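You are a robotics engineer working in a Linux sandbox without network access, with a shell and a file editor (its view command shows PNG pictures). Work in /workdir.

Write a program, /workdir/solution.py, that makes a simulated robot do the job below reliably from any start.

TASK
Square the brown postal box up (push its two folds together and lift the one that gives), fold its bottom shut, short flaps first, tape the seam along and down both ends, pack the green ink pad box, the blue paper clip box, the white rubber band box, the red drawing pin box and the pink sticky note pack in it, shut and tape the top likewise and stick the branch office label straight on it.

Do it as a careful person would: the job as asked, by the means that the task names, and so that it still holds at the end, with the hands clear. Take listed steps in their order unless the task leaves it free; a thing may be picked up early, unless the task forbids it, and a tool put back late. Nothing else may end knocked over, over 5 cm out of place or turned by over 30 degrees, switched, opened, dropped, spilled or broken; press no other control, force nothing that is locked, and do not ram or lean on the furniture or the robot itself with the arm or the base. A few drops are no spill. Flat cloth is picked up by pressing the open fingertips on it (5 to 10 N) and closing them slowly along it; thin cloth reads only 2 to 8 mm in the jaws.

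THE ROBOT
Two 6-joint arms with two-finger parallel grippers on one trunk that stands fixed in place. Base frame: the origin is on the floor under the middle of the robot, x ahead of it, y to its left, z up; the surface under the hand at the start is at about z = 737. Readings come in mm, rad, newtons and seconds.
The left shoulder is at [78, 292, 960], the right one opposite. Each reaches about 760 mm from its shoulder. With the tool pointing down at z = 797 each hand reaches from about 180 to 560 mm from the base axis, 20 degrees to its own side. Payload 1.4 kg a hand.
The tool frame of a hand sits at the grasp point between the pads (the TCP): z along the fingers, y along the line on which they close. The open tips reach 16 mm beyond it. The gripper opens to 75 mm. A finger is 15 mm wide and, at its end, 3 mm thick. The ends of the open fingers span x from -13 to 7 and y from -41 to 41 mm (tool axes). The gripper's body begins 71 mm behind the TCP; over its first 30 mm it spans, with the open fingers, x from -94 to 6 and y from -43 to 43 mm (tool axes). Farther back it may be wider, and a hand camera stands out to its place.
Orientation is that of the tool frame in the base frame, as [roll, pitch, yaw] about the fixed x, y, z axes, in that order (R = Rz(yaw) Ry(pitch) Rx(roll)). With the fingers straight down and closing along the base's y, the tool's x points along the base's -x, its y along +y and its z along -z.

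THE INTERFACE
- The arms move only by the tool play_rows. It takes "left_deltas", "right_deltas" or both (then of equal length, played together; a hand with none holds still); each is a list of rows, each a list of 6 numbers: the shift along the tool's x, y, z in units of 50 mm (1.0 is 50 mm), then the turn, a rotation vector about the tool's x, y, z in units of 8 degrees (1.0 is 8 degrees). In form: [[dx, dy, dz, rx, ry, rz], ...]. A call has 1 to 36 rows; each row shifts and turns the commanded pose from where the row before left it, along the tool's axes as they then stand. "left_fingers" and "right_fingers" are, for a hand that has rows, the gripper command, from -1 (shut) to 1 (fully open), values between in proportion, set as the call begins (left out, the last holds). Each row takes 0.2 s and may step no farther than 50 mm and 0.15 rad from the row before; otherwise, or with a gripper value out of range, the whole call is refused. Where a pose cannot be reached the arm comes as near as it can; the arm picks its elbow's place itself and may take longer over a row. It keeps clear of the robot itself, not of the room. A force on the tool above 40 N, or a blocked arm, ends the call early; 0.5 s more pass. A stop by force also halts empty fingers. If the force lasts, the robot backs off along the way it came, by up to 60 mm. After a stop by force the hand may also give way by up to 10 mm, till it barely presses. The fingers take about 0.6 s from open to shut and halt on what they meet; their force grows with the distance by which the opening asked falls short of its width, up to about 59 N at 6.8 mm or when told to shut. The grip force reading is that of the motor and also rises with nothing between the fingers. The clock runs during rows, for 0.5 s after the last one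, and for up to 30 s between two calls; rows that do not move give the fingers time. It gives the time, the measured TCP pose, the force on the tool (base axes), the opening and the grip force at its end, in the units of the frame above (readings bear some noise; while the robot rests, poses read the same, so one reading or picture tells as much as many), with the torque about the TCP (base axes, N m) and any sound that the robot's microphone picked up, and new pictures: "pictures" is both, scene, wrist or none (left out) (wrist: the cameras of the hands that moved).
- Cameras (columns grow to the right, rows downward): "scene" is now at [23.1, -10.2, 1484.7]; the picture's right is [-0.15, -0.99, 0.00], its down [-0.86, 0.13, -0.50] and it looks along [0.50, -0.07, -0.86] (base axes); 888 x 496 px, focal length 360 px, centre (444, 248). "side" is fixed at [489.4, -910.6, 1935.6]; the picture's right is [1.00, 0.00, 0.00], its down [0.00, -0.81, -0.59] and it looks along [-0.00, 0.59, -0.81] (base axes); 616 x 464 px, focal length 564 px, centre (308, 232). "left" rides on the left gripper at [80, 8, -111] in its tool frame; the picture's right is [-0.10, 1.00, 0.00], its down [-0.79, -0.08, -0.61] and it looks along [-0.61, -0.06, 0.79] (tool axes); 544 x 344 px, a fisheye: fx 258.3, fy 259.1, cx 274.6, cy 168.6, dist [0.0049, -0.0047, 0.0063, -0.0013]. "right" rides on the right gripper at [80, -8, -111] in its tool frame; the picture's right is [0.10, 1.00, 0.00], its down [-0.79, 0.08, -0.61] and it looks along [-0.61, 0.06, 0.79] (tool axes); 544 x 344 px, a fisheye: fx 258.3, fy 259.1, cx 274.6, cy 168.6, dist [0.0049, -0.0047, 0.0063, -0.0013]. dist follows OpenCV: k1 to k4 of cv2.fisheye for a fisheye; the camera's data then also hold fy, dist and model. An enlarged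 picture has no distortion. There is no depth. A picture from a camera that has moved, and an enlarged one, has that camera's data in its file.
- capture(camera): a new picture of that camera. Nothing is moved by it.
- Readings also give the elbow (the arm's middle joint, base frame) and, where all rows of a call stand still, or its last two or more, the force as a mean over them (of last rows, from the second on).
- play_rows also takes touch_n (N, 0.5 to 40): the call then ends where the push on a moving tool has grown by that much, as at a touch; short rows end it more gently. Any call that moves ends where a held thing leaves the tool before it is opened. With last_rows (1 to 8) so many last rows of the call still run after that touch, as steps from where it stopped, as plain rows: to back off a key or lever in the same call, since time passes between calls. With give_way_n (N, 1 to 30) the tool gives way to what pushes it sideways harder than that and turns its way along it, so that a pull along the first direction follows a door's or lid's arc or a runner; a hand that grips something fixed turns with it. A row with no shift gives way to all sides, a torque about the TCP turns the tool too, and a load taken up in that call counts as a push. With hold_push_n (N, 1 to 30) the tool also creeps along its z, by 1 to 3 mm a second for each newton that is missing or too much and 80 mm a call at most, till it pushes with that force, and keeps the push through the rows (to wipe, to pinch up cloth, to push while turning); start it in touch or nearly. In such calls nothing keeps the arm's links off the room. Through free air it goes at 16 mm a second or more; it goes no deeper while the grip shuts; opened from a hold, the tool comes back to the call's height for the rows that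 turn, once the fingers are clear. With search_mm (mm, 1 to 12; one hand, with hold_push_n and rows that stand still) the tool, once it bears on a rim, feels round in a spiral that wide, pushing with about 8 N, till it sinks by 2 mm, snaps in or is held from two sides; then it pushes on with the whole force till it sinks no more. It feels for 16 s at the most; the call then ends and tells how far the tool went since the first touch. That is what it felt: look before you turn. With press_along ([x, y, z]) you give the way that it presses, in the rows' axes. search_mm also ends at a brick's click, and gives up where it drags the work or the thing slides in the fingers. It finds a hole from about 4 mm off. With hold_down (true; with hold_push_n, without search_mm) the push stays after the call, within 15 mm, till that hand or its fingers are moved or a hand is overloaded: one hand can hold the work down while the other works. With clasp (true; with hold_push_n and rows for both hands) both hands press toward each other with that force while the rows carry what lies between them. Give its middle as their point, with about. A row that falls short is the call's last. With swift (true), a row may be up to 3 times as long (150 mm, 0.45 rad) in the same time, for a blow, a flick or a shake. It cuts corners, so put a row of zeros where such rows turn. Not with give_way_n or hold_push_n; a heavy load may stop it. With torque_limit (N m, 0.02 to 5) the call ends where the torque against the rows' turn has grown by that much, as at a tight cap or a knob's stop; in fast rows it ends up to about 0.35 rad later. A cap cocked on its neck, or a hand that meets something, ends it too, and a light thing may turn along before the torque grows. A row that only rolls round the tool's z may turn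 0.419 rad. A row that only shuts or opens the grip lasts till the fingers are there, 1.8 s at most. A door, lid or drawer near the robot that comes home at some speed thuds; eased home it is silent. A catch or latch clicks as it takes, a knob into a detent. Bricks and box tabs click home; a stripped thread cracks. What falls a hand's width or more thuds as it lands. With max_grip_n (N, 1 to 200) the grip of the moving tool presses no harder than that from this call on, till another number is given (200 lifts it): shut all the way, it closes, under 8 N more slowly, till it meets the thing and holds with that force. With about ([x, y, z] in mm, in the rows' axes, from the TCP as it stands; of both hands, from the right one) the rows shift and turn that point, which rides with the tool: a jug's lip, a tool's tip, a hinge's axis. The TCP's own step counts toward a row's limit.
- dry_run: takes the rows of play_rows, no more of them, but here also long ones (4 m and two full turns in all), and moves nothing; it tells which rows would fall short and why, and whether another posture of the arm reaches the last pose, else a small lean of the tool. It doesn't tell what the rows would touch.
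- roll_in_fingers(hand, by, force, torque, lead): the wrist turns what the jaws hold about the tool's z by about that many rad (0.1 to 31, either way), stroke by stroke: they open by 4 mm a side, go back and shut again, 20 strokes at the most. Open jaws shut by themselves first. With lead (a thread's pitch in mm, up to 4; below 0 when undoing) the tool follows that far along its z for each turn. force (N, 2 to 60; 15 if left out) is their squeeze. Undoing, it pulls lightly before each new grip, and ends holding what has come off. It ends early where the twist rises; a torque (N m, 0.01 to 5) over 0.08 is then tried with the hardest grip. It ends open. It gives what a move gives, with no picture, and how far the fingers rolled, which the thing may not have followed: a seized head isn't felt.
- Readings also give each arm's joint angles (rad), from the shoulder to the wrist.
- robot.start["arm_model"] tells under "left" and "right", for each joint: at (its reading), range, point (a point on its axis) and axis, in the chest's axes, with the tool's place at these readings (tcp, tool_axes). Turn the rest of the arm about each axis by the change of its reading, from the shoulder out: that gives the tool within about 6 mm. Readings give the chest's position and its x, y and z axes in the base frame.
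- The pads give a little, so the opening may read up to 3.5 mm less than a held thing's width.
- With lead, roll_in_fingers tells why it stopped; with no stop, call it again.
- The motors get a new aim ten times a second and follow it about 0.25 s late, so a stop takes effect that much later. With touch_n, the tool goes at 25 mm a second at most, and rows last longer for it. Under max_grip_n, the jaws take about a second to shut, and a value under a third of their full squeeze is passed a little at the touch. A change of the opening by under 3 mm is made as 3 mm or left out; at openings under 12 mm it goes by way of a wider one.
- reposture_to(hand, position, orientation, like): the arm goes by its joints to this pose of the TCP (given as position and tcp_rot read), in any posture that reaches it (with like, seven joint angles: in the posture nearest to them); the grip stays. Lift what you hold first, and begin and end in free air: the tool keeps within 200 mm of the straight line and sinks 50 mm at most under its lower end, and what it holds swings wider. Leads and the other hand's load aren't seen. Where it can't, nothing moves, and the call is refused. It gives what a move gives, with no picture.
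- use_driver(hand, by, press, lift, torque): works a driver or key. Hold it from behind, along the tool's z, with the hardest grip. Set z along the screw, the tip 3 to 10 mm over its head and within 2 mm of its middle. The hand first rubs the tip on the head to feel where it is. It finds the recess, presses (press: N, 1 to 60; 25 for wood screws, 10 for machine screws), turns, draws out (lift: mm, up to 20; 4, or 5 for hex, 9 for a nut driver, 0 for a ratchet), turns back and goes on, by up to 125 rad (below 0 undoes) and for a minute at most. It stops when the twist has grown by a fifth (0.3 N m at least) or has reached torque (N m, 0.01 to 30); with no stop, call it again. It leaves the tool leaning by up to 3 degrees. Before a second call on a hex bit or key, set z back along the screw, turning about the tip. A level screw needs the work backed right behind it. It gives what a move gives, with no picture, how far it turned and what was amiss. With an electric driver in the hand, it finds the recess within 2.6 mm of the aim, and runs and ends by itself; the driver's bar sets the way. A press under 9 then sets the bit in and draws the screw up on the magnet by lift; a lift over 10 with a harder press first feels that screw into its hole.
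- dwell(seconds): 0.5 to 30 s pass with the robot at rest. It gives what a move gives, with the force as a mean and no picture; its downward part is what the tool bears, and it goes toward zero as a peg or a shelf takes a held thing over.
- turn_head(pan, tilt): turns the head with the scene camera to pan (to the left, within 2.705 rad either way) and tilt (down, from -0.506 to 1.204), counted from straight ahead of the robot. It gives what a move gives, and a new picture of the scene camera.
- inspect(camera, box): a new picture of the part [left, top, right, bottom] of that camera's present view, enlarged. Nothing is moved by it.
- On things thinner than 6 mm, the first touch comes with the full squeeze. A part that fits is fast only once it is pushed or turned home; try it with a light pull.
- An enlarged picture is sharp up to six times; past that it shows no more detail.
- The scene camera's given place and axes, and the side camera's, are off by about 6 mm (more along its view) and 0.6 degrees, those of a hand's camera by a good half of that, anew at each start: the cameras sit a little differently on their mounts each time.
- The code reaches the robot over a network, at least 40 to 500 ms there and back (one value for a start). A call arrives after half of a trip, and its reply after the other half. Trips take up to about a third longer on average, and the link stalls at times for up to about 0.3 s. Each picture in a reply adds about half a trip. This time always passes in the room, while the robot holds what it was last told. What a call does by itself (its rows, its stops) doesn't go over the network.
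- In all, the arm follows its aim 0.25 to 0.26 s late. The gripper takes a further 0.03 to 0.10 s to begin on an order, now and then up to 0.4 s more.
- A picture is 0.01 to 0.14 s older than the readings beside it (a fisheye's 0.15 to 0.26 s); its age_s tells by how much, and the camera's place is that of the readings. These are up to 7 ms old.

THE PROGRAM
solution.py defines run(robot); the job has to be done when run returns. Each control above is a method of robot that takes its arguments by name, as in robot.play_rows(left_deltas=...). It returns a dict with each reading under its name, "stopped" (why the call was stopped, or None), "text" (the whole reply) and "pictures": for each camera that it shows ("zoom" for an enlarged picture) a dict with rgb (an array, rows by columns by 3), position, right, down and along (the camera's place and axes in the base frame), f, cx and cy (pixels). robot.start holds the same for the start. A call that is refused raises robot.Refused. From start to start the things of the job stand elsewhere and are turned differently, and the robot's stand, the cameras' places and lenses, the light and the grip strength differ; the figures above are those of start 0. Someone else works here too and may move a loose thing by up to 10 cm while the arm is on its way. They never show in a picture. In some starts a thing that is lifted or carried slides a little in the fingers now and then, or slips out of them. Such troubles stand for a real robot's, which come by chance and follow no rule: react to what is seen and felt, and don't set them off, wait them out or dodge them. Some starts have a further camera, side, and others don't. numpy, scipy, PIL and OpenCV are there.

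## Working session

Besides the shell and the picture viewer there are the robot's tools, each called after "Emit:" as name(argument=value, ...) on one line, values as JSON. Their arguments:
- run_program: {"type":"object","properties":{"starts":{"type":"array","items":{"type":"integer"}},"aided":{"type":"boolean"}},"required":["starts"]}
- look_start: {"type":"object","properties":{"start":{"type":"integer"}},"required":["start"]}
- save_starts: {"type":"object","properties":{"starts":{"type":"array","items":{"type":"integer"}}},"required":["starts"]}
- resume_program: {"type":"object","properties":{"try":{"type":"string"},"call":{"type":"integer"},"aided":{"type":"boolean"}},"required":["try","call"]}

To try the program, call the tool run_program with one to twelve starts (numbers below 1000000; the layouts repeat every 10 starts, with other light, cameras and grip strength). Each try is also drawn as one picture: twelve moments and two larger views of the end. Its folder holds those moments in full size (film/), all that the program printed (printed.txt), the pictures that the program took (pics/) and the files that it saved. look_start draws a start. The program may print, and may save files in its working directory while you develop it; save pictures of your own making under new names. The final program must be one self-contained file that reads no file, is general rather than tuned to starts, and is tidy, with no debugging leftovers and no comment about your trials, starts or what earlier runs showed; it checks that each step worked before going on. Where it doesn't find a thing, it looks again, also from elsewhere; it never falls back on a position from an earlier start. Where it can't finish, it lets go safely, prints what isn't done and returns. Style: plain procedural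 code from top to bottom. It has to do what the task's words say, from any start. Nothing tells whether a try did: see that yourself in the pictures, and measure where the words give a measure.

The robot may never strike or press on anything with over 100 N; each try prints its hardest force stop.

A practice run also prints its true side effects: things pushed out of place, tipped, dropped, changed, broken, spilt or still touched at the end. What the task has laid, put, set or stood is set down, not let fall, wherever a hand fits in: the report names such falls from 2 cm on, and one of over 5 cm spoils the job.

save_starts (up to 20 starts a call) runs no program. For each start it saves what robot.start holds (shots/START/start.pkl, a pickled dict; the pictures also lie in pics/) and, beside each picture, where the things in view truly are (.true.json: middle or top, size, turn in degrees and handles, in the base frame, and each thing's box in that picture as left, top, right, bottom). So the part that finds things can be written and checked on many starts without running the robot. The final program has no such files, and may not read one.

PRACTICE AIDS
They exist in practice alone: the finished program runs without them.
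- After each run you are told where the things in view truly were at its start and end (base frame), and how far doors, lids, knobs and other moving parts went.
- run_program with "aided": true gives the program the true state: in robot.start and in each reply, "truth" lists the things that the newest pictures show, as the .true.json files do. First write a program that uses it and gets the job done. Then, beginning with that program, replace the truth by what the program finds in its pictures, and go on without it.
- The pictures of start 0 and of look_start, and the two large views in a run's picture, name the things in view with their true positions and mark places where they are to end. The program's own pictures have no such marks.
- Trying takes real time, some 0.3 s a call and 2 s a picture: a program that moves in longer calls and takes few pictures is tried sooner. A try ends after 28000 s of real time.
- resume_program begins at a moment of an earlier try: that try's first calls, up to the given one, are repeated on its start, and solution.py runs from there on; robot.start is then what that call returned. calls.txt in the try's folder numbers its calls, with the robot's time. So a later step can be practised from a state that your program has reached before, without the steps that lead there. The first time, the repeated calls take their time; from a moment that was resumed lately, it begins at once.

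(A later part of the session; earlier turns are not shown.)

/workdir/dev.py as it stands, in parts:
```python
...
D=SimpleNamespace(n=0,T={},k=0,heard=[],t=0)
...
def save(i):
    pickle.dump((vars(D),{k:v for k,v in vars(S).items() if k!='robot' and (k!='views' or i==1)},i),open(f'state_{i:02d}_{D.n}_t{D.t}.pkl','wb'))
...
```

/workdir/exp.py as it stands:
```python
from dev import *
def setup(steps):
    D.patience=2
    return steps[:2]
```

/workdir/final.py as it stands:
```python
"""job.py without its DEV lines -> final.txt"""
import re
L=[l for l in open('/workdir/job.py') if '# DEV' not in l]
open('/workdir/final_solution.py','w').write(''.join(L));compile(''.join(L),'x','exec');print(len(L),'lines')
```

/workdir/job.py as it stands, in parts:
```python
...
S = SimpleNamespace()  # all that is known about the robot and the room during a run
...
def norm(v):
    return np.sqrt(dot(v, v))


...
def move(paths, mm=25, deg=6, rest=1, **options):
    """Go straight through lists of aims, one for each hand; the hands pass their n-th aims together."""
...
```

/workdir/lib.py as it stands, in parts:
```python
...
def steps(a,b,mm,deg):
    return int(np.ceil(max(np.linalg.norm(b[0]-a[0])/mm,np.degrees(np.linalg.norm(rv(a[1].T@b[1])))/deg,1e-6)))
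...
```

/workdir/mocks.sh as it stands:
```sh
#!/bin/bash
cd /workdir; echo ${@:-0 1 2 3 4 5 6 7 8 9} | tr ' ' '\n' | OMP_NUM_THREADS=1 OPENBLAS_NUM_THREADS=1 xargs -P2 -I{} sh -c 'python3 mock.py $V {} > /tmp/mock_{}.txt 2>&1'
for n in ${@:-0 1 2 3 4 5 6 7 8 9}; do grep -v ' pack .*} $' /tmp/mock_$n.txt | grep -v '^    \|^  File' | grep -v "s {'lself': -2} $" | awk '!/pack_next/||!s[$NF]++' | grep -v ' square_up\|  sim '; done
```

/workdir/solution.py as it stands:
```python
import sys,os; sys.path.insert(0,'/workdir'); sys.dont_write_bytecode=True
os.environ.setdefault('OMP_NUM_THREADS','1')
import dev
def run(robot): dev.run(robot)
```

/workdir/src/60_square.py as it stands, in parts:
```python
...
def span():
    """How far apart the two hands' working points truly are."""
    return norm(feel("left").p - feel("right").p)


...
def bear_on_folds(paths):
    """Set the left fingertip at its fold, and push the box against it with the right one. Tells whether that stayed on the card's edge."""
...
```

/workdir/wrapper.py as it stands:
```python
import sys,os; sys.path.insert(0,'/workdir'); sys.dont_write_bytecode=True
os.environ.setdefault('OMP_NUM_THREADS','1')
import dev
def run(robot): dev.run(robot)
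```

```bash
cd /workdir && grep -n "squeeze" src/*.py dev.py mock.py stress.py | cut -c1-220; cat src/90_main.py
```

```text
src/60_square.py:26:    force -= along * np.interp(angle, (12, 35, 50, 80, 98, 112), (S.squeeze, 14, 11, 8, 11, 13))
src/60_square.py:147:            offset, S.squeeze = (offset + 1.2, min(S.squeeze + 1.5, 23)) if borne else (offset - 1.5, S.squeeze)
src/62_carry.py:115:    """Both hands squeeze the box between them, along its y axis turned by spin, and take the point midway through the stations."""
src/80_label.py:82:    for squeeze in (6, 200):  # slowly at first, lest a fingertip strike the feeder's edge
src/80_label.py:83:        fingers("right", 0, rows=7, max_grip_n=squeeze)
src/90_main.py:17:    S.random, S.squeeze = np.random.default_rng(0), 18
dev.py:33:        vars(D).update(d);D.n=getattr(D,'m',D.n-1);S.box_seen=None;S.heard='';S.gun_taken=True;S.squeeze=18;S.strip_laid=False;S.setbacks=0;S.stances=[];S.random=np.random.default_rng(0);S.gun_rest=s["place"].g
mock.py:39:    T=truth(n);vars(S).clear();S.table=T['green ink pad box']['centre'][2]-19;S.place={};S.box_seen=0;S.heard='';S.rubbing=None;S.squeeze=18;S.strip_laid=False;S.setbacks=0;S.stances=[];S.random=np.random.defa
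# ---------------------------------------------------------------- the job

PLATFORM, MAST = (-36, 0, 412, 860, 0, 870), (-10, 0, 90, 90, 0, 1500)


def begin(robot):
    S.robot, S.reply, S.scene_error = robot, robot.start, NO_ERROR
    S.arm = {hand: SimpleNamespace(error=USUAL_ERROR, load=None, gap=gap(hand), heading=np.zeros(6),
                                   sent=Aim(*read_pose(hand), at=NIL)) for hand in HANDS}
    for hand in HANDS:
        take_over(hand)
    S.view = {camera: view_of(robot.start["pictures"][camera], camera) for camera in HANDS + ("scene",)}
    S.table = 825  # until the table has been seen, keep well above it and short of its far half
    S.solids = {"robot": solids_of([PLATFORM, MAST], np.zeros(4)),
                "card": solids_of([(750, 0, 400, 900, 0, 1020)], np.zeros(4))}
    S.place, S.stances, S.box_seen, S.heard, S.strip_laid = {}, [], None, "", False
    S.random, S.squeeze = np.random.default_rng(0), 18


def take_off(hand):
    """Draw a hand back and up till it is clear of everything."""
    arm, now = S.arm[hand], shifted(feel(hand, NIL), NIL)
    if arm.load and arm.load.thing is not LABEL and gap(hand) < 10:
        S.place[arm.load.thing.name] = np.r_[now.p[:2], S.table, 0]
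        arm.load = None
    way = [opened(now, 0 if arm.load else min(75, gap(hand) + 12))]
    while len(way) < 14 and clearance({hand: cover(hand, joints_for(hand, way[-1:])[0])})[0] < 15:
        steps = [shifted(way[-1], 15 * unit(Z - back * now.R[:, 2])) for back in sorted((0, 0.7, 2), reverse=len(way) < 3)]
        way.append(easiest((rate({hand: [step]}, S.solids.keys() - {"robot"}, step) for step in steps), enough=2).choice)
    move({hand: way[:1] + list(itertools.takewhile(lambda aim: joints_for(hand, [aim])[1][0] > 0, way[1:]))}, mm=12)


def empty_hands(kept=LABEL):
    """Put back what the hands still hold, unless it is to be kept."""
    for hand in HANDS:
        if S.arm[hand].load and S.arm[hand].load.thing is not kept:
            put_back(hand)


def let_go(kept=LABEL):
    """After a mishap, take the hands off the box and empty them."""
    for hand in HANDS:
        for _ in range(2):
            with contextlib.suppress(Strayed):
                take_off(hand)
                break
    empty_hands(kept)


def withdraw():
    let_go(kept=None)
    travel({hand: resting(hand) for hand in HANDS})


def stand_up():
    look_at_box(slack(S.box))
    if S.box.lying:
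        carry(place_for(azimuth(S.home), () if S.box.lower_flaps else FOLDING, 90).choice, 90)
    if S.box.lying:
        raise Failed("the box still lies on its side")


def turn_for_taping():
    bring_box(azimuth(S.home) + 55, plan_taping)


def overturn():
    look_at_box()
    if not S.box.lower_flaps:
        bring_box(azimuth(S.home) + 20, lambda box: plan_overturning(box, box.place))
        carry(place_for(S.box.place[3], (), 180).choice, 180)
    stand_up()
    if not S.box.lower_flaps:
        raise Failed("the box still stands bottom up")


def set_for_packing():
    S.packing = packing_order()
    bring_box(azimuth(S.home), plan_all_packing)


def shutting(end):
    return [(f"creasing the right {end} flap", crease_short_flap, "right", "left"),
            (f"creasing the left {end} flap", crease_short_flap, "left", "right"),
            (f"folding the near {end} flap", fold_near_flap),
            (f"folding the far {end} flap", fold_far_flap),
            (f"turning the box for taping its {end}", turn_for_taping),
            (f"taping the {end}", tape_seam)]


STEPS = [("looking round", survey),
         ("squaring the box up", square_up),
         ("standing it bottom up", stand_up),
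         *shutting("bottom"),
         ("turning the box over", overturn),
         ("setting it for packing", set_for_packing),
         *[(f"packing thing {index + 1} of {len(GOODS)}", pack_next) for index in range(len(GOODS))],
         *shutting("top"),
         ("putting the tape gun back", put_gun_home),
         ("laying the label on", lay_label),
         ("pressing the label down", press_label)]
ATTEMPTS = 9


def recover(name, mishap):
    """Tell of a mishap and get the hands clear."""
    print(f"Trouble with {name}: {mishap}.")
    troubled()  # DEV
    for _ in range(3):
        try:
            return let_go()
        except (Failed, S.robot.Refused) as further:
            print(f"Trouble with letting go: {further}.")


def carried_out(name, step, *arguments):
    """Try a step until it has worked. Tells whether it did."""
    for S.setbacks in range(ATTEMPTS):
        try:
            empty_hands()
            step(*arguments)
            return True
        except (Failed, S.robot.Refused) as mishap:
            recover(name, mishap)
    return False


def run(robot):
    begin(robot)
    undone, stuck = [], False
    for name, step, *arguments in STEPS:
        if stuck or not carried_out(name, step, *arguments):
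            undone.append(name)
            stuck = stuck or step is not put_gun_home
    carried_out("taking the hands away", withdraw)
    print("Not done: " + "; ".join(undone) + "." if undone else "The parcel is packed, taped and labelled.")
```

```bash
cd /workdir && sed -i 's/S.squeeze=18;/S.squeeze=18;S.over_crease=-0.5;/' dev.py mock.py && grep -c over_crease dev.py mock.py stress.py; ./ed <<'EOF'
sub('90','S.random, S.squeeze = np.random.default_rng(0), 18','''S.random = np.random.default_rng(0)
    S.squeeze, S.over_crease = 18, -0.5  # how hard, and how high over its crease, the right fingertip pushes on the flat box''')
sub('60','''    return abs(span() - norm(left.p - right.p)) < 10
''','''    if abs(span() - norm(left.p - right.p)) < 10:
        return True
    S.over_crease -= 1.5
    return False
''')
sub('60','''        return True
    move({hand: aims[3:1:-1]''','''        return True
    if wall < 120:  # the fingertip has ridden over the fold
        S.over_crease -= 1.5
    else:
        S.over_crease, S.squeeze = S.over_crease + 1.2, min(S.squeeze + 1.5, 23)
    move({hand: aims[3:1:-1]''')
sub('60','''    offset = -0.5  # of the right fingertip over the crease
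''','')
sub('60','rise["right"] += offset','S.over_crease = np.clip(S.over_crease, -4, 3)\n        rise["right"] += S.over_crease')
sub('60','''        borne = bear_on_folds(paths)
        if borne and folds_give''','''        if bear_on_folds(paths) and folds_give''')
sub('60','''            offset, S.squeeze = (offset + 1.2, min(S.squeeze + 1.5, 23)) if borne else (offset - 1.5, S.squeeze)
''','')
EOF
grep -n "S.setbacks\|^from\|^import" stress.py | cut -c1-200; sed -n '/^def square_up/,$p' src/60_square.py; ./mocks.sh | grep "FAILED\|^L\|Error"
```

```text
dev.py:1
mock.py:1
stress.py:0
2:from mock import *
5:    n,i=rng.integers(10),rng.choice(steps);at(n,i);S.strip_laid=False;S.setbacks=0;S.stances=[];p0=S.box.place;M.rows=M.calls=0;M.r={};M.touch=[];M.nobox=True;M.was={h:75 for h in HANDS}
def square_up():
    for _ in range(7):
        if stands_open():
            return
        bring_box(S.box.place[3], plan_squaring, enough=1)
        paths = approach(lambda: plan_squaring(S.box), min(S.box.angles[0] - 2, 5) * WALLS)
        rise = feel_table(starts(paths) if S.box.angles[0] < 6 else {"left": paths["left"][0]})
        S.table += (rise["left"] + rise["right"]) / 2
        S.over_crease = np.clip(S.over_crease, -4, 3)
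        rise["right"] += S.over_crease
        paths = {hand: [aim._replace(p=aim.p + rise[hand] * Z) for aim in aims] for hand, aims in paths.items()}
        if bear_on_folds(paths) and folds_give(paths) and walls_stand(paths):
            fold_past_square(paths)
        else:
            move({hand: [shifted(aims[1], NIL), aims[0]] for hand, aims in paths.items()}, mm=12)
    raise Failed("the flat box did not open")
L 0 [417. -60. 736.  -9.]
L 1 [568. 119. 744.  25.]
L 2 [469. 143. 748.  14.]
L 3 [478.  71. 750. -12.]
L 4 [556. 168. 730.  10.]
L 5 [402.  53. 732.   7.]
L 6 [457. -46. 742.   3.]
L 7 [441. -59. 730. -15.]
L 8 [458. -89. 734. -21.]
L 9 [ 481. -118.  739.   -4.]
```

```bash
cd /workdir && python3 final.py && cp final_solution.py solution.py && wc -l solution.py && grep -c "DEV" solution.py; python3 -c "import solution"
```

```text
2570 lines
2570 solution.py
0
```

Emit:
run_program(starts=[210,211,214,215,216,217,218,219])

```text
start 210: the program ran to its end; ended at 1441 s after 500 calls; force stops 0; side effects: none; picture: runs/151_start210/film.png
truly, at the start (base frame, mm): brown postal box middle [428.0, 14.0, 744.0], turned -99.0 degrees; green ink pad box middle [494.0, 313.0, 761.0], turned -99.0 degrees; brown postal box inside top [389.0, 20.0, 821.0], turned -99.0 degrees; blue paper clip box middle [385.0, 330.0, 763.0], turned -99.0 degrees; white rubber band box middle [547.0, 213.0, 765.0], turned -99.0 degrees; red drawing pin box middle [367.0, 242.0, 764.0], turned -99.0 degrees; pink sticky note pack middle [454.0, 228.0, 766.0], turned -99.0 degrees; branch office label middle [359.0, -502.0, 817.0], turned -75.0 degrees; goods board middle [465.0, 272.0, 746.0], turned -99.0 degrees; brown postal box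 back bottom flap middle [323.0, -121.0, 753.0], turned to 0.0 degrees (shut 90.0, open 0.0); brown postal box right bottom flap middle [321.0, -157.0, 747.0], turned to -0.0 degrees (shut 90.0, open 0.0); brown postal box front bottom flap middle [345.0, 27.0, 744.0], turned to 0.0 degrees (shut 90.0, open 0.0); brown postal box left bottom flap middle [355.0, 61.0, 751.0], turned to 0.0 degrees (shut 90.0, open 0.0); brown postal box back wall middle [405.0, -134.0, 753.0], turned to 178.0 degrees (shut 90.0, open 0.0); brown postal box left wall middle [434.0, 49.0, 751.0], turned to 2.0 degrees (shut 90.0, open 0.0); brown postal box back top flap middle [488.0, -147.0, 753.0], turned to 0.0 degrees (shut 90.0, open 0.0)
truly, at the end (base frame, mm): brown postal box middle [501.0, 12.0, 790.0], turned -42.0 degrees; green ink pad box middle [502.0, -62.0, 790.0], turned -132.0 degrees; brown postal box inside top [449.0, -45.0, 750.0], turned -42.0 degrees; blue paper clip box middle [430.0, -70.0, 761.0], turned -132.0 degrees; red drawing pin box middle [460.0, -13.0, 762.0], turned -133.0 degrees; branch office label middle [470.0, -21.0, 837.0], turned 47.0 degrees; red tape gun middle [356.0, -335.0, 771.0], turned -13.0 degrees; label feeder middle [384.0, -496.0, 780.0], turned -75.0 degrees; goods board middle [465.0, 272.0, 746.0], turned -99.0 degrees; brown postal box left wall middle [367.0, 29.0, 790.0], turned to 89.6 degrees (shut 90.0, open 0.0); brown postal box left top flap middle [395.0, 4.0, 832.0], turned to 89.9 degrees (shut 90.0, open 0.0); brown postal box back wall middle [398.0, -103.0, 790.0], turned to 90.4 degrees (shut 90.0, open 0.0); brown postal box back top flap middle [424.0, -74.0, 835.0], turned to 90.2 degrees (shut 90.0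, open 0.0); brown postal box right top flap middle [504.0, -95.0, 832.0], turned to 89.9 degrees (shut 90.0, open 0.0); brown postal box front top flap middle [475.0, -17.0, 835.0], turned to 90.2 degrees (shut 90.0, open 0.0); brown postal box left bottom flap middle [395.0, 4.0, 748.0], turned to 89.7 degrees (shut 90.0, open 0.0)
truly, parts that move: brown postal box back bottom flap turns from 90 (shut) to 0 (open) degrees: 0 at the start, -13.2 to 90.3 on the way, 90 at the end; brown postal box right bottom flap turns from 90 (shut) to 0 (open) degrees: -0 at the start, -0 to 109.5 on the way, 89.7 at the end; brown postal box front bottom flap turns from 90 (shut) to 0 (open) degrees: 0 at the start, -0.4 to 90.3 on the way, 90 at the end; brown postal box left bottom flap turns from 90 (shut) to 0 (open) degrees: 0 at the start, 0 to 109.6 on the way, 89.7 at the end; brown postal box back wall turns from 90 (shut) to 0 (open) degrees: 178 at the start, 45 to 178 on the way, 90.4 at the end; brown postal box left wall turns from 90 (shut) to 0 (open) degrees: 2 at the start, 2 to 135 on the way, 89.6 at the end; brown postal box back top flap turns from 90 (shut) to 0 (open) degrees: 0 at the start, -1.2 to 90.3 on the way, 90.2 at the end; brown postal box right top flap turns from 90 (shut) to 0 (open) degrees: -0 at the start, -1.5 to 109.7 on the way, 89.9 at the end
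Trouble with turning the box over: the box still stands bottom up.
Trouble with turning the box over: the box still stands bottom up.
The parcel is packed, taped and labelled.

start 211: the program ran to its end; ended at 1592 s after 540 calls; force stops 0; side effects: none; picture: runs/151_start211/film.png
truly, at the start (base frame, mm): green ink pad box middle [455.0, 477.0, 753.0], turned -86.0 degrees; brown postal box inside top [500.0, 170.0, 812.0], turned -65.0 degrees; blue paper clip box middle [345.0, 469.0, 755.0], turned -86.0 degrees; white rubber band box middle [529.0, 392.0, 757.0], turned -86.0 degrees; red drawing pin box middle [348.0, 379.0, 756.0], turned -86.0 degrees; pink sticky note pack middle [435.0, 385.0, 758.0], turned -86.0 degrees; branch office label middle [605.0, -331.0, 809.0], turned -74.0 degrees; goods board middle [436.0, 430.0, 738.0], turned -86.0 degrees; brown postal box back bottom flap middle [523.0, 15.0, 745.0], turned to 0.0 degrees (shut 90.0, open 0.0); brown postal box front bottom flap middle [460.0, 151.0, 736.0], turned to 0.0 degrees (shut 90.0, open 0.0); brown postal box left bottom flap middle [448.0, 185.0, 742.0], turned to 0.0 degrees (shut 90.0, open 0.0); brown postal box right bottom flap middle [541.0, -15.0, 738.0], turned to -0.0 degrees (shut 90.0, open 0.0); brown postal box left wall middle [521.0, 218.0, 742.0], turned to 2.0 degrees (shut 90.0, open 0.0); brown postal box left top flap middle [594.0, 252.0, 742.0], turned to 0.0 degrees (shut 90.0, open 0.0); brown postal box back wall middle [599.0, 50.0, 745.0], turned to 178.0 degrees (shut 90.0, open 0.0); brown postal box right wall middle [614.0, 18.0, 738.0], turned to 2.0 degrees (shut 90.0, open 0.0)
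truly, at the end (base frame, mm): brown postal box middle [545.0, 112.0, 781.0], turned -29.0 degrees; green ink pad box middle [569.0, 41.0, 782.0], turned -120.0 degrees; brown postal box inside top [508.0, 45.0, 742.0], turned -29.0 degrees; blue paper clip box middle [492.0, 16.0, 752.0], turned -118.0 degrees; white rubber band box middle [578.0, 42.0, 756.0], turned -117.0 degrees; red drawing pin box middle [518.0, 73.0, 751.0], turned -118.0 degrees; pink sticky note pack middle [556.0, -22.0, 757.0], turned -119.0 degrees; branch office label middle [527.0, 70.0, 829.0], turned 60.0 degrees; brown postal box left top flap middle [443.0, 80.0, 823.0], turned to 89.9 degrees (shut 90.0, open 0.0); brown postal box left wall middle [410.0, 98.0, 781.0], turned to 90.0 degrees (shut 90.0, open 0.0); goods board middle [436.0, 430.0, 738.0], turned -86.0 degrees; brown postal box front top flap middle [527.0, 79.0, 827.0], turned to 90.2 degrees (shut 90.0, open 0.0); brown postal box left bottom flap middle [443.0, 80.0, 739.0], turned to 89.7 degrees (shut 90.0, open 0.0); brown postal box back top flap middle [489.0, 11.0, 827.0], turned to 90.2 degrees (shut 90.0, open 0.0); brown postal box front bottom flap middle [527.0, 79.0, 736.0], turned to 90.0 degrees (shut 90.0, open 0.0); label feeder middle [630.0, -324.0, 771.0], turned -74.0 degrees
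truly, parts that move: brown postal box back bottom flap turns from 90 (shut) to 0 (open) degrees: 0 at the start, -7.9 to 90.1 on the way, 90 at the end; brown postal box front bottom flap turns from 90 (shut) to 0 (open) degrees: 0 at the start, -1.3 to 90.3 on the way, 90 at the end; brown postal box left bottom flap turns from 90 (shut) to 0 (open) degrees: 0 at the start, 0 to 115.1 on the way, 89.7 at the end; brown postal box right bottom flap turns from 90 (shut) to 0 (open) degrees: -0 at the start, -0 to 109.4 on the way, 89.7 at the end; brown postal box left wall turns from 90 (shut) to 0 (open) degrees: 2 at the start, 2 to 135 on the way, 90 at the end; brown postal box left top flap turns from 90 (shut) to 0 (open) degrees: 0 at the start, 0 to 114.4 on the way, 89.9 at the end; brown postal box back wall turns from 90 (shut) to 0 (open) degrees: 178 at the start, 45 to 178 on the way, 90 at the end; brown postal box right wall turns from 90 (shut) to 0 (open) degrees: 2 at the start, 2 to 135 on the way, 90 at the end
The parcel is packed, taped and labelled.

start 214: the program ran to its end; ended at 1982 s after 716 calls; force stops 0; side effects: none; picture: runs/151_start214/film.png
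truly, at the start (base frame, mm): green ink pad box middle [468.0, 528.0, 750.0], turned -76.0 degrees; brown postal box inside top [504.0, 235.0, 809.0], turned -80.0 degrees; blue paper clip box middle [361.0, 502.0, 752.0], turned -76.0 degrees; white rubber band box middle [555.0, 457.0, 754.0], turned -76.0 degrees; red drawing pin box middle [378.0, 414.0, 753.0], turned -76.0 degrees; pink sticky note pack middle [463.0, 435.0, 755.0], turned -76.0 degrees; branch office label middle [691.0, -254.0, 806.0], turned -83.0 degrees; brown postal box back bottom flap middle [485.0, 80.0, 742.0], turned to 0.0 degrees (shut 90.0, open 0.0); brown postal box right bottom flap middle [495.0, 46.0, 735.0], turned to -0.0 degrees (shut 90.0, open 0.0); brown postal box front bottom flap middle [461.0, 228.0, 733.0], turned to 0.0 degrees (shut 90.0, open 0.0); goods board middle [457.0, 480.0, 735.0], turned -76.0 degrees; brown postal box back wall middle [568.0, 94.0, 742.0], turned to 178.0 degrees (shut 90.0, open 0.0); brown postal box right wall middle [574.0, 59.0, 735.0], turned to 2.0 degrees (shut 90.0, open 0.0); brown postal box left bottom flap middle [459.0, 263.0, 739.0], turned to 0.0 degrees (shut 90.0, open 0.0); red tape gun middle [603.0, -110.0, 760.0], turned 15.0 degrees; brown postal box left wall middle [537.0, 277.0, 739.0], turned to 2.0 degrees (shut 90.0, open 0.0)
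truly, at the end (base frame, mm): brown postal box middle [548.0, 164.0, 778.0], turned -23.0 degrees; green ink pad box middle [578.0, 92.0, 779.0], turned -113.0 degrees; brown postal box inside top [518.0, 94.0, 739.0], turned -23.0 degrees; blue paper clip box middle [511.0, 63.0, 749.0], turned -116.0 degrees; white rubber band box middle [590.0, 97.0, 753.0], turned -115.0 degrees; branch office label middle [534.0, 128.0, 826.0], turned -114.0 degrees; brown postal box left top flap middle [450.0, 122.0, 820.0], turned to 89.8 degrees (shut 90.0, open 0.0); brown postal box left wall middle [415.0, 137.0, 778.0], turned to 90.2 degrees (shut 90.0, open 0.0); brown postal box front top flap middle [533.0, 129.0, 824.0], turned to 90.1 degrees (shut 90.0, open 0.0); brown postal box left bottom flap middle [450.0, 122.0, 736.0], turned to 89.7 degrees (shut 90.0, open 0.0); brown postal box back top flap middle [503.0, 58.0, 824.0], turned to 90.1 degrees (shut 90.0, open 0.0); goods board middle [457.0, 480.0, 735.0], turned -76.0 degrees; brown postal box front bottom flap middle [533.0, 129.0, 733.0], turned to 90.0 degrees (shut 90.0, open 0.0); brown postal box back wall middle [488.0, 23.0, 778.0], turned to 89.8 degrees (shut 90.0, open 0.0); brown postal box right top flap middle [586.0, 65.0, 820.0], turned to 89.8 degrees (shut 90.0, open 0.0); brown postal box back bottom flap middle [503.0, 58.0, 733.0], turned to 90.0 degrees (shut 90.0, open 0.0)
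truly, parts that move: brown postal box back bottom flap turns from 90 (shut) to 0 (open) degrees: 0 at the start, -13.5 to 90.3 on the way, 90 at the end; brown postal box right bottom flap turns from 90 (shut) to 0 (open) degrees: -0 at the start, -0 to 122.1 on the way, 89.7 at the end; brown postal box front bottom flap turns from 90 (shut) to 0 (open) degrees: 0 at the start, -0.3 to 90.3 on the way, 90 at the end; brown postal box back wall turns from 90 (shut) to 0 (open) degrees: 178 at the start, 45 to 178 on the way, 89.8 at the end; brown postal box right wall turns from 90 (shut) to 0 (open) degrees: 2 at the start, 2 to 135 on the way, 90.2 at the end; brown postal box left bottom flap turns from 90 (shut) to 0 (open) degrees: 0 at the start, 0 to 114.6 on the way, 89.7 at the end; brown postal box left wall turns from 90 (shut) to 0 (open) degrees: 2 at the start, 2 to 135 on the way, 90.2 at the end; brown postal box back top flap turns from 90 (shut) to 0 (open) degrees: 0 at the start, -8.9 to 90.3 on the way, 90.1 at the end
Trouble with squaring the box up: the arms have no room or reach for the next move.
Trouble with turning the box over: the box did not come along.
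Trouble with creasing the right top flap: the short flap did not fold.
The parcel is packed, taped and labelled.

start 215: the program ran to its end; ended at 1450 s after 465 calls; force stops 0; side effects: none; picture: runs/151_start215/film.png
truly, at the start (base frame, mm): brown postal box middle [392.0, 127.0, 748.0], turned -83.0 degrees; green ink pad box middle [379.0, 445.0, 765.0], turned -88.0 degrees; brown postal box inside top [353.0, 123.0, 825.0], turned -83.0 degrees; blue paper clip box middle [269.0, 441.0, 767.0], turned -88.0 degrees; white rubber band box middle [450.0, 357.0, 769.0], turned -88.0 degrees; red drawing pin box middle [268.0, 351.0, 768.0], turned -88.0 degrees; pink sticky note pack middle [356.0, 354.0, 770.0], turned -88.0 degrees; branch office label middle [471.0, -401.0, 822.0], turned -57.0 degrees; brown postal box back bottom flap middle [326.0, -31.0, 757.0], turned to 0.0 degrees (shut 90.0, open 0.0); brown postal box right bottom flap middle [334.0, -66.0, 751.0], turned to -0.0 degrees (shut 90.0, open 0.0); brown postal box front bottom flap middle [309.0, 118.0, 748.0], turned to 0.0 degrees (shut 90.0, open 0.0); brown postal box back wall middle [409.0, -22.0, 757.0], turned to 178.0 degrees (shut 90.0, open 0.0); brown postal box left bottom flap middle [309.0, 153.0, 755.0], turned to 0.0 degrees (shut 90.0, open 0.0); brown postal box left wall middle [388.0, 162.0, 755.0], turned to 2.0 degrees (shut 90.0, open 0.0); goods board middle [358.0, 399.0, 750.0], turned -88.0 degrees; brown postal box back top flap middle [493.0, -12.0, 757.0], turned to 0.0 degrees (shut 90.0, open 0.0)
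truly, at the end (base frame, mm): brown postal box middle [508.0, 116.0, 794.0], turned -26.0 degrees; green ink pad box middle [537.0, 48.0, 795.0], turned -117.0 degrees; brown postal box inside top [474.0, 48.0, 754.0], turned -26.0 degrees; blue paper clip box middle [462.0, 20.0, 765.0], turned -117.0 degrees; white rubber band box middle [538.0, 53.0, 769.0], turned -111.0 degrees; red drawing pin box middle [471.0, 88.0, 766.0], turned -117.0 degrees; pink sticky note pack middle [519.0, -15.0, 770.0], turned -116.0 degrees; branch office label middle [493.0, 77.0, 841.0], turned 61.0 degrees; goods board middle [358.0, 399.0, 750.0], turned -88.0 degrees; brown postal box left top flap middle [408.0, 80.0, 836.0], turned to 89.8 degrees (shut 90.0, open 0.0); brown postal box left wall middle [374.0, 97.0, 794.0], turned to 89.6 degrees (shut 90.0, open 0.0); red tape gun middle [404.0, -228.0, 775.0], turned 4.0 degrees; label feeder middle [493.0, -387.0, 784.0], turned -57.0 degrees; brown postal box front top flap middle [491.0, 82.0, 839.0], turned to 90.1 degrees (shut 90.0, open 0.0); brown postal box left bottom flap middle [408.0, 80.0, 752.0], turned to 89.7 degrees (shut 90.0, open 0.0); brown postal box back top flap middle [457.0, 12.0, 839.0], turned to 90.1 degrees (shut 90.0, open 0.0)
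truly, parts that move: brown postal box back bottom flap turns from 90 (shut) to 0 (open) degrees: 0 at the start, -14.4 to 90.2 on the way, 90 at the end; brown postal box right bottom flap turns from 90 (shut) to 0 (open) degrees: -0 at the start, -0 to 109.2 on the way, 89.7 at the end; brown postal box front bottom flap turns from 90 (shut) to 0 (open) degrees: 0 at the start, -1.2 to 90.3 on the way, 90 at the end; brown postal box back wall turns from 90 (shut) to 0 (open) degrees: 178 at the start, 45 to 178 on the way, 90.4 at the end; brown postal box left bottom flap turns from 90 (shut) to 0 (open) degrees: 0 at the start, 0 to 109.6 on the way, 89.7 at the end; brown postal box left wall turns from 90 (shut) to 0 (open) degrees: 2 at the start, 2 to 135 on the way, 89.6 at the end; brown postal box back top flap turns from 90 (shut) to 0 (open) degrees: 0 at the start, -2.1 to 90.3 on the way, 90.1 at the end; brown postal box left top flap turns from 90 (shut) to 0 (open) degrees: 0 at the start, 0 to 109.5 on the way, 89.8 at the end
The parcel is packed, taped and labelled.

start 216: the program ran to its end; ended at 1447 s after 526 calls; force stops 0; side effects: none; picture: runs/151_start216/film.png
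truly, at the start (base frame, mm): brown postal box middle [453.0, 29.0, 749.0], turned -87.0 degrees; green ink pad box middle [482.0, 236.0, 767.0], turned 87.0 degrees; brown postal box inside top [413.0, 27.0, 826.0], turned -87.0 degrees; blue paper clip box middle [592.0, 231.0, 769.0], turned 87.0 degrees; white rubber band box middle [418.0, 329.0, 771.0], turned 87.0 degrees; red drawing pin box middle [600.0, 320.0, 770.0], turned 87.0 degrees; pink sticky note pack middle [512.0, 324.0, 772.0], turned 87.0 degrees; branch office label middle [492.0, -503.0, 823.0], turned -90.0 degrees; brown postal box back bottom flap middle [377.0, -125.0, 759.0], turned to 0.0 degrees (shut 90.0, open 0.0); brown postal box front bottom flap middle [369.0, 25.0, 749.0], turned to 0.0 degrees (shut 90.0, open 0.0); brown postal box left bottom flap middle [371.0, 60.0, 756.0], turned to 0.0 degrees (shut 90.0, open 0.0); brown postal box back wall middle [461.0, -120.0, 759.0], turned to 178.0 degrees (shut 90.0, open 0.0); goods board middle [506.0, 280.0, 752.0], turned 87.0 degrees; brown postal box left wall middle [451.0, 64.0, 756.0], turned to 2.0 degrees (shut 90.0, open 0.0); brown postal box back top flap middle [545.0, -116.0, 759.0], turned to 0.0 degrees (shut 90.0, open 0.0); brown postal box left top flap middle [531.0, 69.0, 756.0], turned to 0.0 degrees (shut 90.0, open 0.0)
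truly, at the end (base frame, mm): brown postal box middle [517.0, 19.0, 795.0], turned -43.0 degrees; brown postal box inside top [464.0, -37.0, 756.0], turned -43.0 degrees; blue paper clip box middle [519.0, -63.0, 796.0], turned 48.0 degrees; red drawing pin box middle [531.0, -58.0, 769.0], turned 46.0 degrees; branch office label middle [488.0, -16.0, 843.0], turned 48.0 degrees; red tape gun middle [445.0, -338.0, 777.0], turned 2.0 degrees; goods board middle [506.0, 280.0, 752.0], turned 87.0 degrees; brown postal box left wall middle [382.0, 40.0, 795.0], turned to 90.1 degrees (shut 90.0, open 0.0); brown postal box left top flap middle [410.0, 13.0, 837.0], turned to 89.9 degrees (shut 90.0, open 0.0); label feeder middle [518.0, -503.0, 785.0], turned -90.0 degrees; brown postal box back wall middle [411.0, -93.0, 795.0], turned to 89.9 degrees (shut 90.0, open 0.0); brown postal box back top flap middle [437.0, -65.0, 841.0], turned to 90.2 degrees (shut 90.0, open 0.0); brown postal box right top flap middle [517.0, -87.0, 837.0], turned to 89.9 degrees (shut 90.0, open 0.0); brown postal box front top flap middle [490.0, -9.0, 841.0], turned to 90.2 degrees (shut 90.0, open 0.0); brown postal box left bottom flap middle [410.0, 13.0, 753.0], turned to 89.7 degrees (shut 90.0, open 0.0); brown postal box right wall middle [545.0, -114.0, 795.0], turned to 90.1 degrees (shut 90.0, open 0.0)
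truly, parts that move: brown postal box back bottom flap turns from 90 (shut) to 0 (open) degrees: 0 at the start, -13.6 to 90.3 on the way, 90 at the end; brown postal box front bottom flap turns from 90 (shut) to 0 (open) degrees: 0 at the start, -1.4 to 90.3 on the way, 90 at the end; brown postal box left bottom flap turns from 90 (shut) to 0 (open) degrees: 0 at the start, 0 to 110.4 on the way, 89.7 at the end; brown postal box back wall turns from 90 (shut) to 0 (open) degrees: 178 at the start, 45 to 178 on the way, 89.9 at the end; brown postal box left wall turns from 90 (shut) to 0 (open) degrees: 2 at the start, 2 to 135 on the way, 90.1 at the end; brown postal box back top flap turns from 90 (shut) to 0 (open) degrees: 0 at the start, -9.6 to 90.3 on the way, 90.2 at the end; brown postal box left top flap turns from 90 (shut) to 0 (open) degrees: 0 at the start, -1.1 to 109.2 on the way, 89.9 at the end; brown postal box front top flap turns from 90 (shut) to 0 (open) degrees: 0 at the start, -6.1 to 90.2 on the way, 90.2 at the end
Trouble with folding the near bottom flap: the near flap did not go down.
Trouble with folding the far bottom flap: the long flap did not stay down.
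Trouble with creasing the right top flap: the short flap did not fold.
The parcel is packed, taped and labelled.

start 217: the program ran to its end; ended at 1400 s after 488 calls; force stops 0; side effects: none; picture: runs/151_start217/film.png
truly, at the start (base frame, mm): green ink pad box middle [502.0, 313.0, 758.0], turned -99.0 degrees; brown postal box inside top [422.0, 24.0, 817.0], turned -105.0 degrees; blue paper clip box middle [393.0, 330.0, 760.0], turned -99.0 degrees; white rubber band box middle [555.0, 213.0, 762.0], turned -99.0 degrees; red drawing pin box middle [375.0, 241.0, 761.0], turned -99.0 degrees; pink sticky note pack middle [462.0, 228.0, 763.0], turned -99.0 degrees; branch office label middle [344.0, -509.0, 814.0], turned -75.0 degrees; label feeder middle [369.0, -502.0, 776.0], turned -75.0 degrees; red tape gun middle [369.0, -327.0, 768.0], turned -9.0 degrees; goods board middle [473.0, 271.0, 743.0], turned -99.0 degrees; brown postal box left bottom flap middle [392.0, 69.0, 747.0], turned to 0.0 degrees (shut 90.0, open 0.0); brown postal box front bottom flap middle [379.0, 36.0, 740.0], turned to 0.0 degrees (shut 90.0, open 0.0); brown postal box left wall middle [469.0, 48.0, 747.0], turned to 2.0 degrees (shut 90.0, open 0.0); brown postal box right wall middle [411.0, -165.0, 743.0], turned to 2.0 degrees (shut 90.0, open 0.0); brown postal box right top flap middle [488.0, -186.0, 743.0], turned to -0.0 degrees (shut 90.0, open 0.0); brown postal box right bottom flap middle [334.0, -143.0, 743.0], turned to -0.0 degrees (shut 90.0, open 0.0)
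truly, at the end (base frame, mm): brown postal box middle [542.0, 2.0, 786.0], turned -58.0 degrees; green ink pad box middle [528.0, -76.0, 787.0], turned -147.0 degrees; brown postal box inside top [477.0, -39.0, 747.0], turned -58.0 degrees; blue paper clip box middle [454.0, -58.0, 757.0], turned -146.0 degrees; white rubber band box middle [539.0, -78.0, 761.0], turned -149.0 degrees; red drawing pin box middle [500.0, -17.0, 758.0], turned -147.0 degrees; pink sticky note pack middle [483.0, -117.0, 762.0], turned -148.0 degrees; branch office label middle [503.0, -24.0, 834.0], turned 32.0 degrees; red tape gun middle [362.0, -334.0, 768.0], turned -12.0 degrees; label feeder middle [369.0, -502.0, 776.0], turned -74.0 degrees; goods board middle [473.0, 271.0, 743.0], turned -99.0 degrees; brown postal box left wall middle [419.0, 53.0, 786.0], turned to 87.8 degrees (shut 90.0, open 0.0); brown postal box left top flap middle [440.0, 22.0, 828.0], turned to 89.9 degrees (shut 90.0, open 0.0); brown postal box back wall middle [415.0, -84.0, 786.0], turned to 92.2 degrees (shut 90.0, open 0.0); brown postal box back top flap middle [447.0, -64.0, 832.0], turned to 90.2 degrees (shut 90.0, open 0.0); brown postal box right top flap middle [517.0, -104.0, 828.0], turned to 89.9 degrees (shut 90.0, open 0.0)
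truly, parts that move: brown postal box left bottom flap turns from 90 (shut) to 0 (open) degrees: 0 at the start, 0 to 109.7 on the way, 89.7 at the end; brown postal box front bottom flap turns from 90 (shut) to 0 (open) degrees: 0 at the start, -0.7 to 90.3 on the way, 90 at the end; brown postal box left wall turns from 90 (shut) to 0 (open) degrees: 2 at the start, 2 to 135 on the way, 87.8 at the end; brown postal box right wall turns from 90 (shut) to 0 (open) degrees: 2 at the start, 2 to 135 on the way, 87.8 at the end; brown postal box right top flap turns from 90 (shut) to 0 (open) degrees: -0 at the start, -0.4 to 110.4 on the way, 89.9 at the end; brown postal box right bottom flap turns from 90 (shut) to 0 (open) degrees: -0 at the start, -0 to 110 on the way, 89.7 at the end; brown postal box back wall turns from 90 (shut) to 0 (open) degrees: 178 at the start, 45 to 178 on the way, 92.2 at the end; brown postal box back top flap turns from 90 (shut) to 0 (open) degrees: 0 at the start, -0.9 to 90.3 on the way, 90.2 at the end
The parcel is packed, taped and labelled.

start 218: the program ran to its end; ended at 1400 s after 478 calls; force stops 0; side effects: none; picture: runs/151_start218/film.png
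truly, at the start (base frame, mm): green ink pad box middle [530.0, 268.0, 753.0], turned -100.0 degrees; brown postal box inside top [448.0, -5.0, 813.0], turned -111.0 degrees; blue paper clip box middle [422.0, 288.0, 755.0], turned -100.0 degrees; white rubber band box middle [580.0, 167.0, 757.0], turned -100.0 degrees; red drawing pin box middle [401.0, 200.0, 756.0], turned -100.0 degrees; pink sticky note pack middle [488.0, 184.0, 758.0], turned -100.0 degrees; branch office label middle [320.0, -496.0, 810.0], turned -99.0 degrees; brown postal box back bottom flap middle [353.0, -130.0, 745.0], turned to 0.0 degrees (shut 90.0, open 0.0); goods board middle [500.0, 228.0, 738.0], turned -100.0 degrees; brown postal box back wall middle [432.0, -159.0, 745.0], turned to 178.0 degrees (shut 90.0, open 0.0); brown postal box left bottom flap middle [423.0, 42.0, 743.0], turned to 0.0 degrees (shut 90.0, open 0.0); brown postal box front bottom flap middle [407.0, 11.0, 736.0], turned to 0.0 degrees (shut 90.0, open 0.0); brown postal box back top flap middle [510.0, -189.0, 745.0], turned to 0.0 degrees (shut 90.0, open 0.0); brown postal box left wall middle [498.0, 14.0, 743.0], turned to 2.0 degrees (shut 90.0, open 0.0); red tape gun middle [381.0, -359.0, 763.0], turned -10.0 degrees; brown postal box front top flap middle [563.0, -49.0, 736.0], turned to 0.0 degrees (shut 90.0, open 0.0)
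truly, at the end (base frame, mm): brown postal box middle [537.0, -89.0, 782.0], turned -90.0 degrees; green ink pad box middle [488.0, -145.0, 782.0], turned -179.0 degrees; brown postal box inside top [461.0, -90.0, 742.0], turned -90.0 degrees; white rubber band box middle [492.0, -155.0, 757.0], turned -180.0 degrees; red drawing pin box middle [490.0, -78.0, 754.0], turned -179.0 degrees; pink sticky note pack middle [425.0, -158.0, 758.0], turned -179.0 degrees; branch office label middle [494.0, -95.0, 830.0], turned 1.0 degrees; red tape gun middle [378.0, -361.0, 763.0], turned -11.0 degrees; label feeder middle [346.0, -500.0, 772.0], turned -99.0 degrees; brown postal box right top flap middle [460.0, -165.0, 824.0], turned to 89.7 degrees (shut 90.0, open 0.0); brown postal box right wall middle [461.0, -203.0, 782.0], turned to 88.7 degrees (shut 90.0, open 0.0); goods board middle [500.0, 228.0, 738.0], turned -100.0 degrees; brown postal box back top flap middle [422.0, -94.0, 827.0], turned to 90.0 degrees (shut 90.0, open 0.0); brown postal box back wall middle [384.0, -94.0, 782.0], turned to 91.3 degrees (shut 90.0, open 0.0); brown postal box front top flap middle [499.0, -90.0, 827.0], turned to 90.0 degrees (shut 90.0, open 0.0); brown postal box left wall middle [460.0, 20.0, 782.0], turned to 88.7 degrees (shut 90.0, open 0.0)
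truly, parts that move: brown postal box back bottom flap turns from 90 (shut) to 0 (open) degrees: 0 at the start, -14 to 90 on the way, 90 at the end; brown postal box back wall turns from 90 (shut) to 0 (open) degrees: 178 at the start, 81.3 to 178 on the way, 91.3 at the end; brown postal box left bottom flap turns from 90 (shut) to 0 (open) degrees: 0 at the start, 0 to 109.7 on the way, 89.7 at the end; brown postal box front bottom flap turns from 90 (shut) to 0 (open) degrees: 0 at the start, -0.8 to 90.3 on the way, 90 at the end; brown postal box back top flap turns from 90 (shut) to 0 (open) degrees: 0 at the start, -1.3 to 90.3 on the way, 90 at the end; brown postal box left wall turns from 90 (shut) to 0 (open) degrees: 2 at the start, 2 to 135 on the way, 88.7 at the end; brown postal box front top flap turns from 90 (shut) to 0 (open) degrees: 0 at the start, -15.4 to 90 on the way, 90 at the end; brown postal box left top flap turns from 90 (shut) to 0 (open) degrees: 0 at the start, 0 to 109.5 on the way, 89.7 at the end
The parcel is packed, taped and labelled.

start 219: the program ran to its end; ended at 2378 s after 1013 calls; force stops 1, the hardest at 40 N; side effects: none; picture: runs/151_start219/film.png
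truly, at the start (base frame, mm): green ink pad box middle [562.0, 263.0, 761.0], turned -100.0 degrees; brown postal box inside top [446.0, -40.0, 821.0], turned -94.0 degrees; blue paper clip box middle [453.0, 282.0, 763.0], turned -100.0 degrees; white rubber band box middle [614.0, 163.0, 765.0], turned -100.0 degrees; red drawing pin box middle [434.0, 194.0, 764.0], turned -100.0 degrees; pink sticky note pack middle [521.0, 179.0, 766.0], turned -100.0 degrees; branch office label middle [451.0, -566.0, 817.0], turned -80.0 degrees; brown postal box back bottom flap middle [393.0, -187.0, 753.0], turned to 0.0 degrees (shut 90.0, open 0.0); brown postal box right bottom flap middle [394.0, -222.0, 747.0], turned to -0.0 degrees (shut 90.0, open 0.0); brown postal box front bottom flap middle [402.0, -37.0, 744.0], turned to 0.0 degrees (shut 90.0, open 0.0); brown postal box left bottom flap middle [408.0, -3.0, 750.0], turned to 0.0 degrees (shut 90.0, open 0.0); brown postal box back wall middle [476.0, -192.0, 753.0], turned to 178.0 degrees (shut 90.0, open 0.0); brown postal box left wall middle [488.0, -8.0, 750.0], turned to 2.0 degrees (shut 90.0, open 0.0); brown postal box back top flap middle [560.0, -198.0, 753.0], turned to 0.0 degrees (shut 90.0, open 0.0); brown postal box right top flap middle [554.0, -232.0, 747.0], turned to -0.0 degrees (shut 90.0, open 0.0); brown postal box front top flap middle [570.0, -48.0, 744.0], turned to 0.0 degrees (shut 90.0, open 0.0)
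truly, at the end (base frame, mm): brown postal box middle [551.0, 41.0, 790.0], turned -36.0 degrees; green ink pad box middle [567.0, -34.0, 790.0], turned -126.0 degrees; brown postal box inside top [506.0, -21.0, 750.0], turned -36.0 degrees; blue paper clip box middle [497.0, -49.0, 761.0], turned -127.0 degrees; white rubber band box middle [580.0, -32.0, 764.0], turned -129.0 degrees; red drawing pin box middle [520.0, 8.0, 762.0], turned -128.0 degrees; branch office label middle [529.0, 3.0, 837.0], turned 53.0 degrees; red tape gun middle [443.0, -396.0, 771.0], turned -9.0 degrees; brown postal box left wall middle [418.0, 43.0, 790.0], turned to 87.7 degrees (shut 90.0, open 0.0); brown postal box left top flap middle [450.0, 22.0, 832.0], turned to 89.7 degrees (shut 90.0, open 0.0); label feeder middle [477.0, -562.0, 780.0], turned -80.0 degrees; goods board middle [533.0, 223.0, 746.0], turned -100.0 degrees; brown postal box back wall middle [466.0, -87.0, 790.0], turned to 92.3 degrees (shut 90.0, open 0.0); brown postal box back top flap middle [488.0, -56.0, 835.0], turned to 90.0 degrees (shut 90.0, open 0.0); brown postal box front top flap middle [529.0, 10.0, 835.0], turned to 89.9 degrees (shut 90.0, open 0.0); brown postal box left bottom flap middle [450.0, 22.0, 748.0], turned to 89.7 degrees (shut 90.0, open 0.0)
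truly, parts that move: brown postal box back bottom flap turns from 90 (shut) to 0 (open) degrees: 0 at the start, -13.3 to 90.3 on the way, 90 at the end; brown postal box right bottom flap turns from 90 (shut) to 0 (open) degrees: -0 at the start, -0 to 121.4 on the way, 89.7 at the end; brown postal box front bottom flap turns from 90 (shut) to 0 (open) degrees: 0 at the start, -1.5 to 90.3 on the way, 90 at the end; brown postal box left bottom flap turns from 90 (shut) to 0 (open) degrees: 0 at the start, 0 to 116.4 on the way, 89.7 at the end; brown postal box back wall turns from 90 (shut) to 0 (open) degrees: 178 at the start, 45 to 178 on the way, 92.3 at the end; brown postal box left wall turns from 90 (shut) to 0 (open) degrees: 2 at the start, 2 to 135 on the way, 87.7 at the end; brown postal box back top flap turns from 90 (shut) to 0 (open) degrees: 0 at the start, -1.5 to 90.3 on the way, 90 at the end; brown postal box right top flap turns from 90 (shut) to 0 (open) degrees: -0 at the start, -1.4 to 110.6 on the way, 89.7 at the end
Trouble with squaring the box up: the flat box did not open.
Trouble with squaring the box up: the flat box did not open.
Trouble with squaring the box up: the flat box did not open.
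Trouble with squaring the box up: stopped in row 13 (right hand): the force on the tool passed its limit at 40 N (the readings are from after the stop); the commanded pose is now the measured one.
The parcel is packed, taped and labelled.
```

```bash
cd /workdir && ls runs/151_start210/film/ && cat mont.py && python3 - <<'EOF'
from PIL import Image
im=Image.open('runs/151_start210/film.png');print(im.size)
EOF
```

```text
00_0s.png
01_47s.png
02_108s.png
03_150s.png
04_229s.png
05_321s.png
06_460s.png
07_649s.png
08_891s.png
09_1051s.png
10_1242s.png
11_1441s.png
import sys,numpy as np
from PIL import Image
def mont(files,out,cols=2,w=None):
    ims=[Image.open(f).convert('RGB') for f in files]
    if w: ims=[i.resize((w,int(i.height*w/i.width)),Image.LANCZOS) for i in ims]
    W=max(i.width for i in ims);H=max(i.height for i in ims)
    rows=(len(ims)+cols-1)//cols
    M=Image.new('RGB',(W*cols,H*rows))
    from PIL import ImageDraw
    d=ImageDraw.Draw(M)
    for k,i in enumerate(ims):
        M.paste(i,((k%cols)*W,(k//cols)*H)); d.text(((k%cols)*W+3,(k//cols)*H+3),files[k].split('/')[-1][:-4],fill=(255,255,0))
    M.save(out)
if __name__=='__main__':
    mont(sys.argv[4:],sys.argv[1],int(sys.argv[2]),int(sys.argv[3]))
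(1280, 1000)
```

View /workdir/runs/151_start219/film.png

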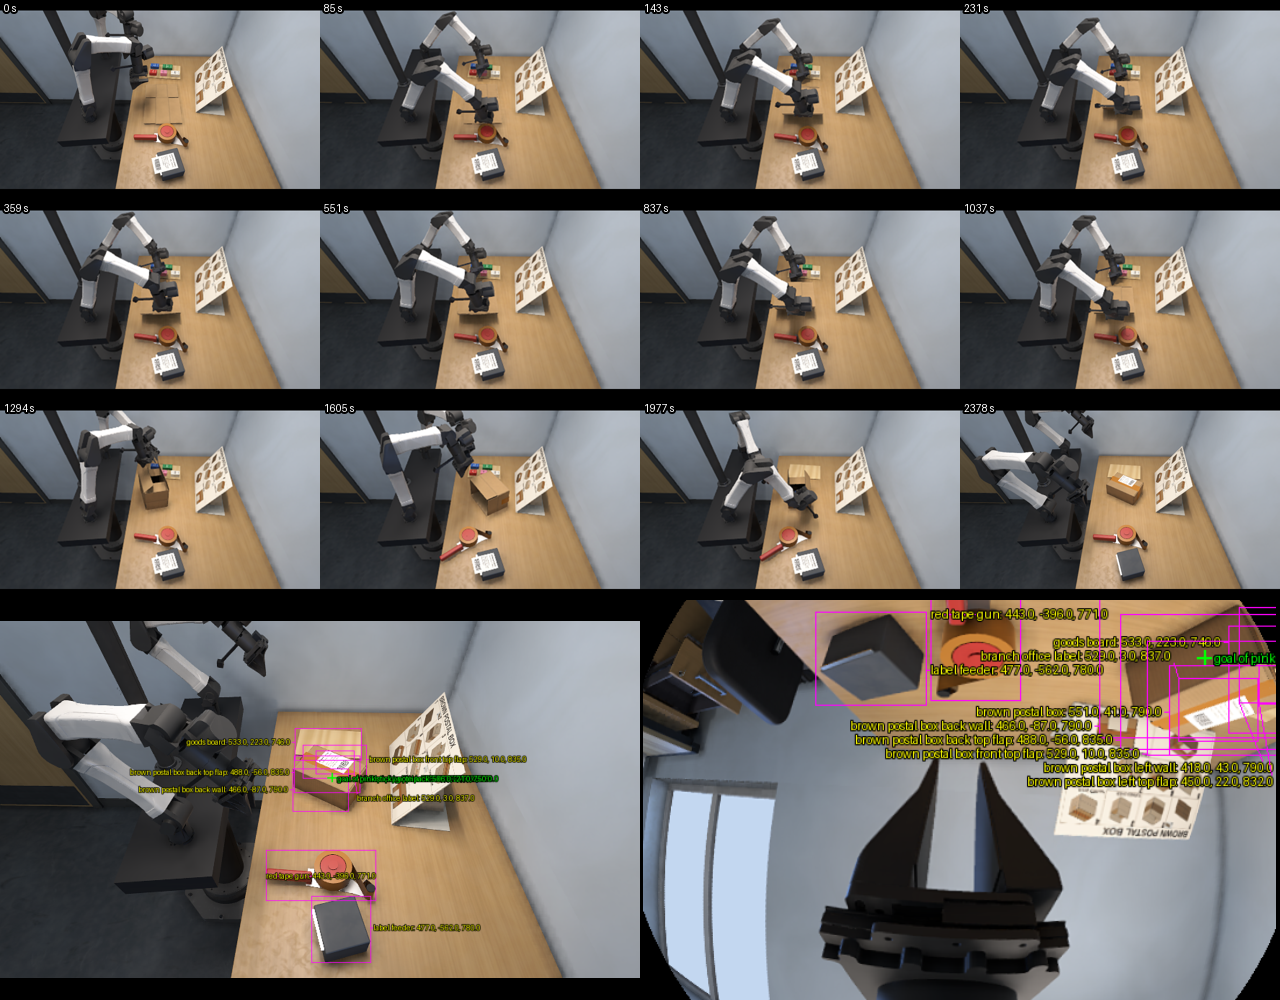

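```bash
cd /workdir && cp wrapper.py solution.py && cat > exp.py <<'EOF'
from dev import *
def setup(steps):
    D.patience=0
    return steps[:2]
EOF
cat > ends.py <<'EOF'
import sys,glob
from PIL import Image,ImageDraw
fs=sorted(glob.glob(f'runs/{sys.argv[1]}_*/film/11_*.png'))
M=Image.new('RGB',(4*400,((len(fs)+3)//4)*400))
for k,f in enumerate(fs):
    im=Image.open(f).convert('RGB');w,h=im.size
    M.paste(im.crop((int(w*.36),int(h*.22),int(w*.36+h*.55),int(h*.77))).resize((400,400),Image.LANCZOS),((k%4)*400,(k//4)*400))
    ImageDraw.Draw(M).text(((k%4)*400+3,(k//4)*400+3),f.split('/')[1],fill=(255,255,0))
M.save('v/a.png');print(im.size)
EOF
python3 ends.py 151
```

```text
(640, 400)
```

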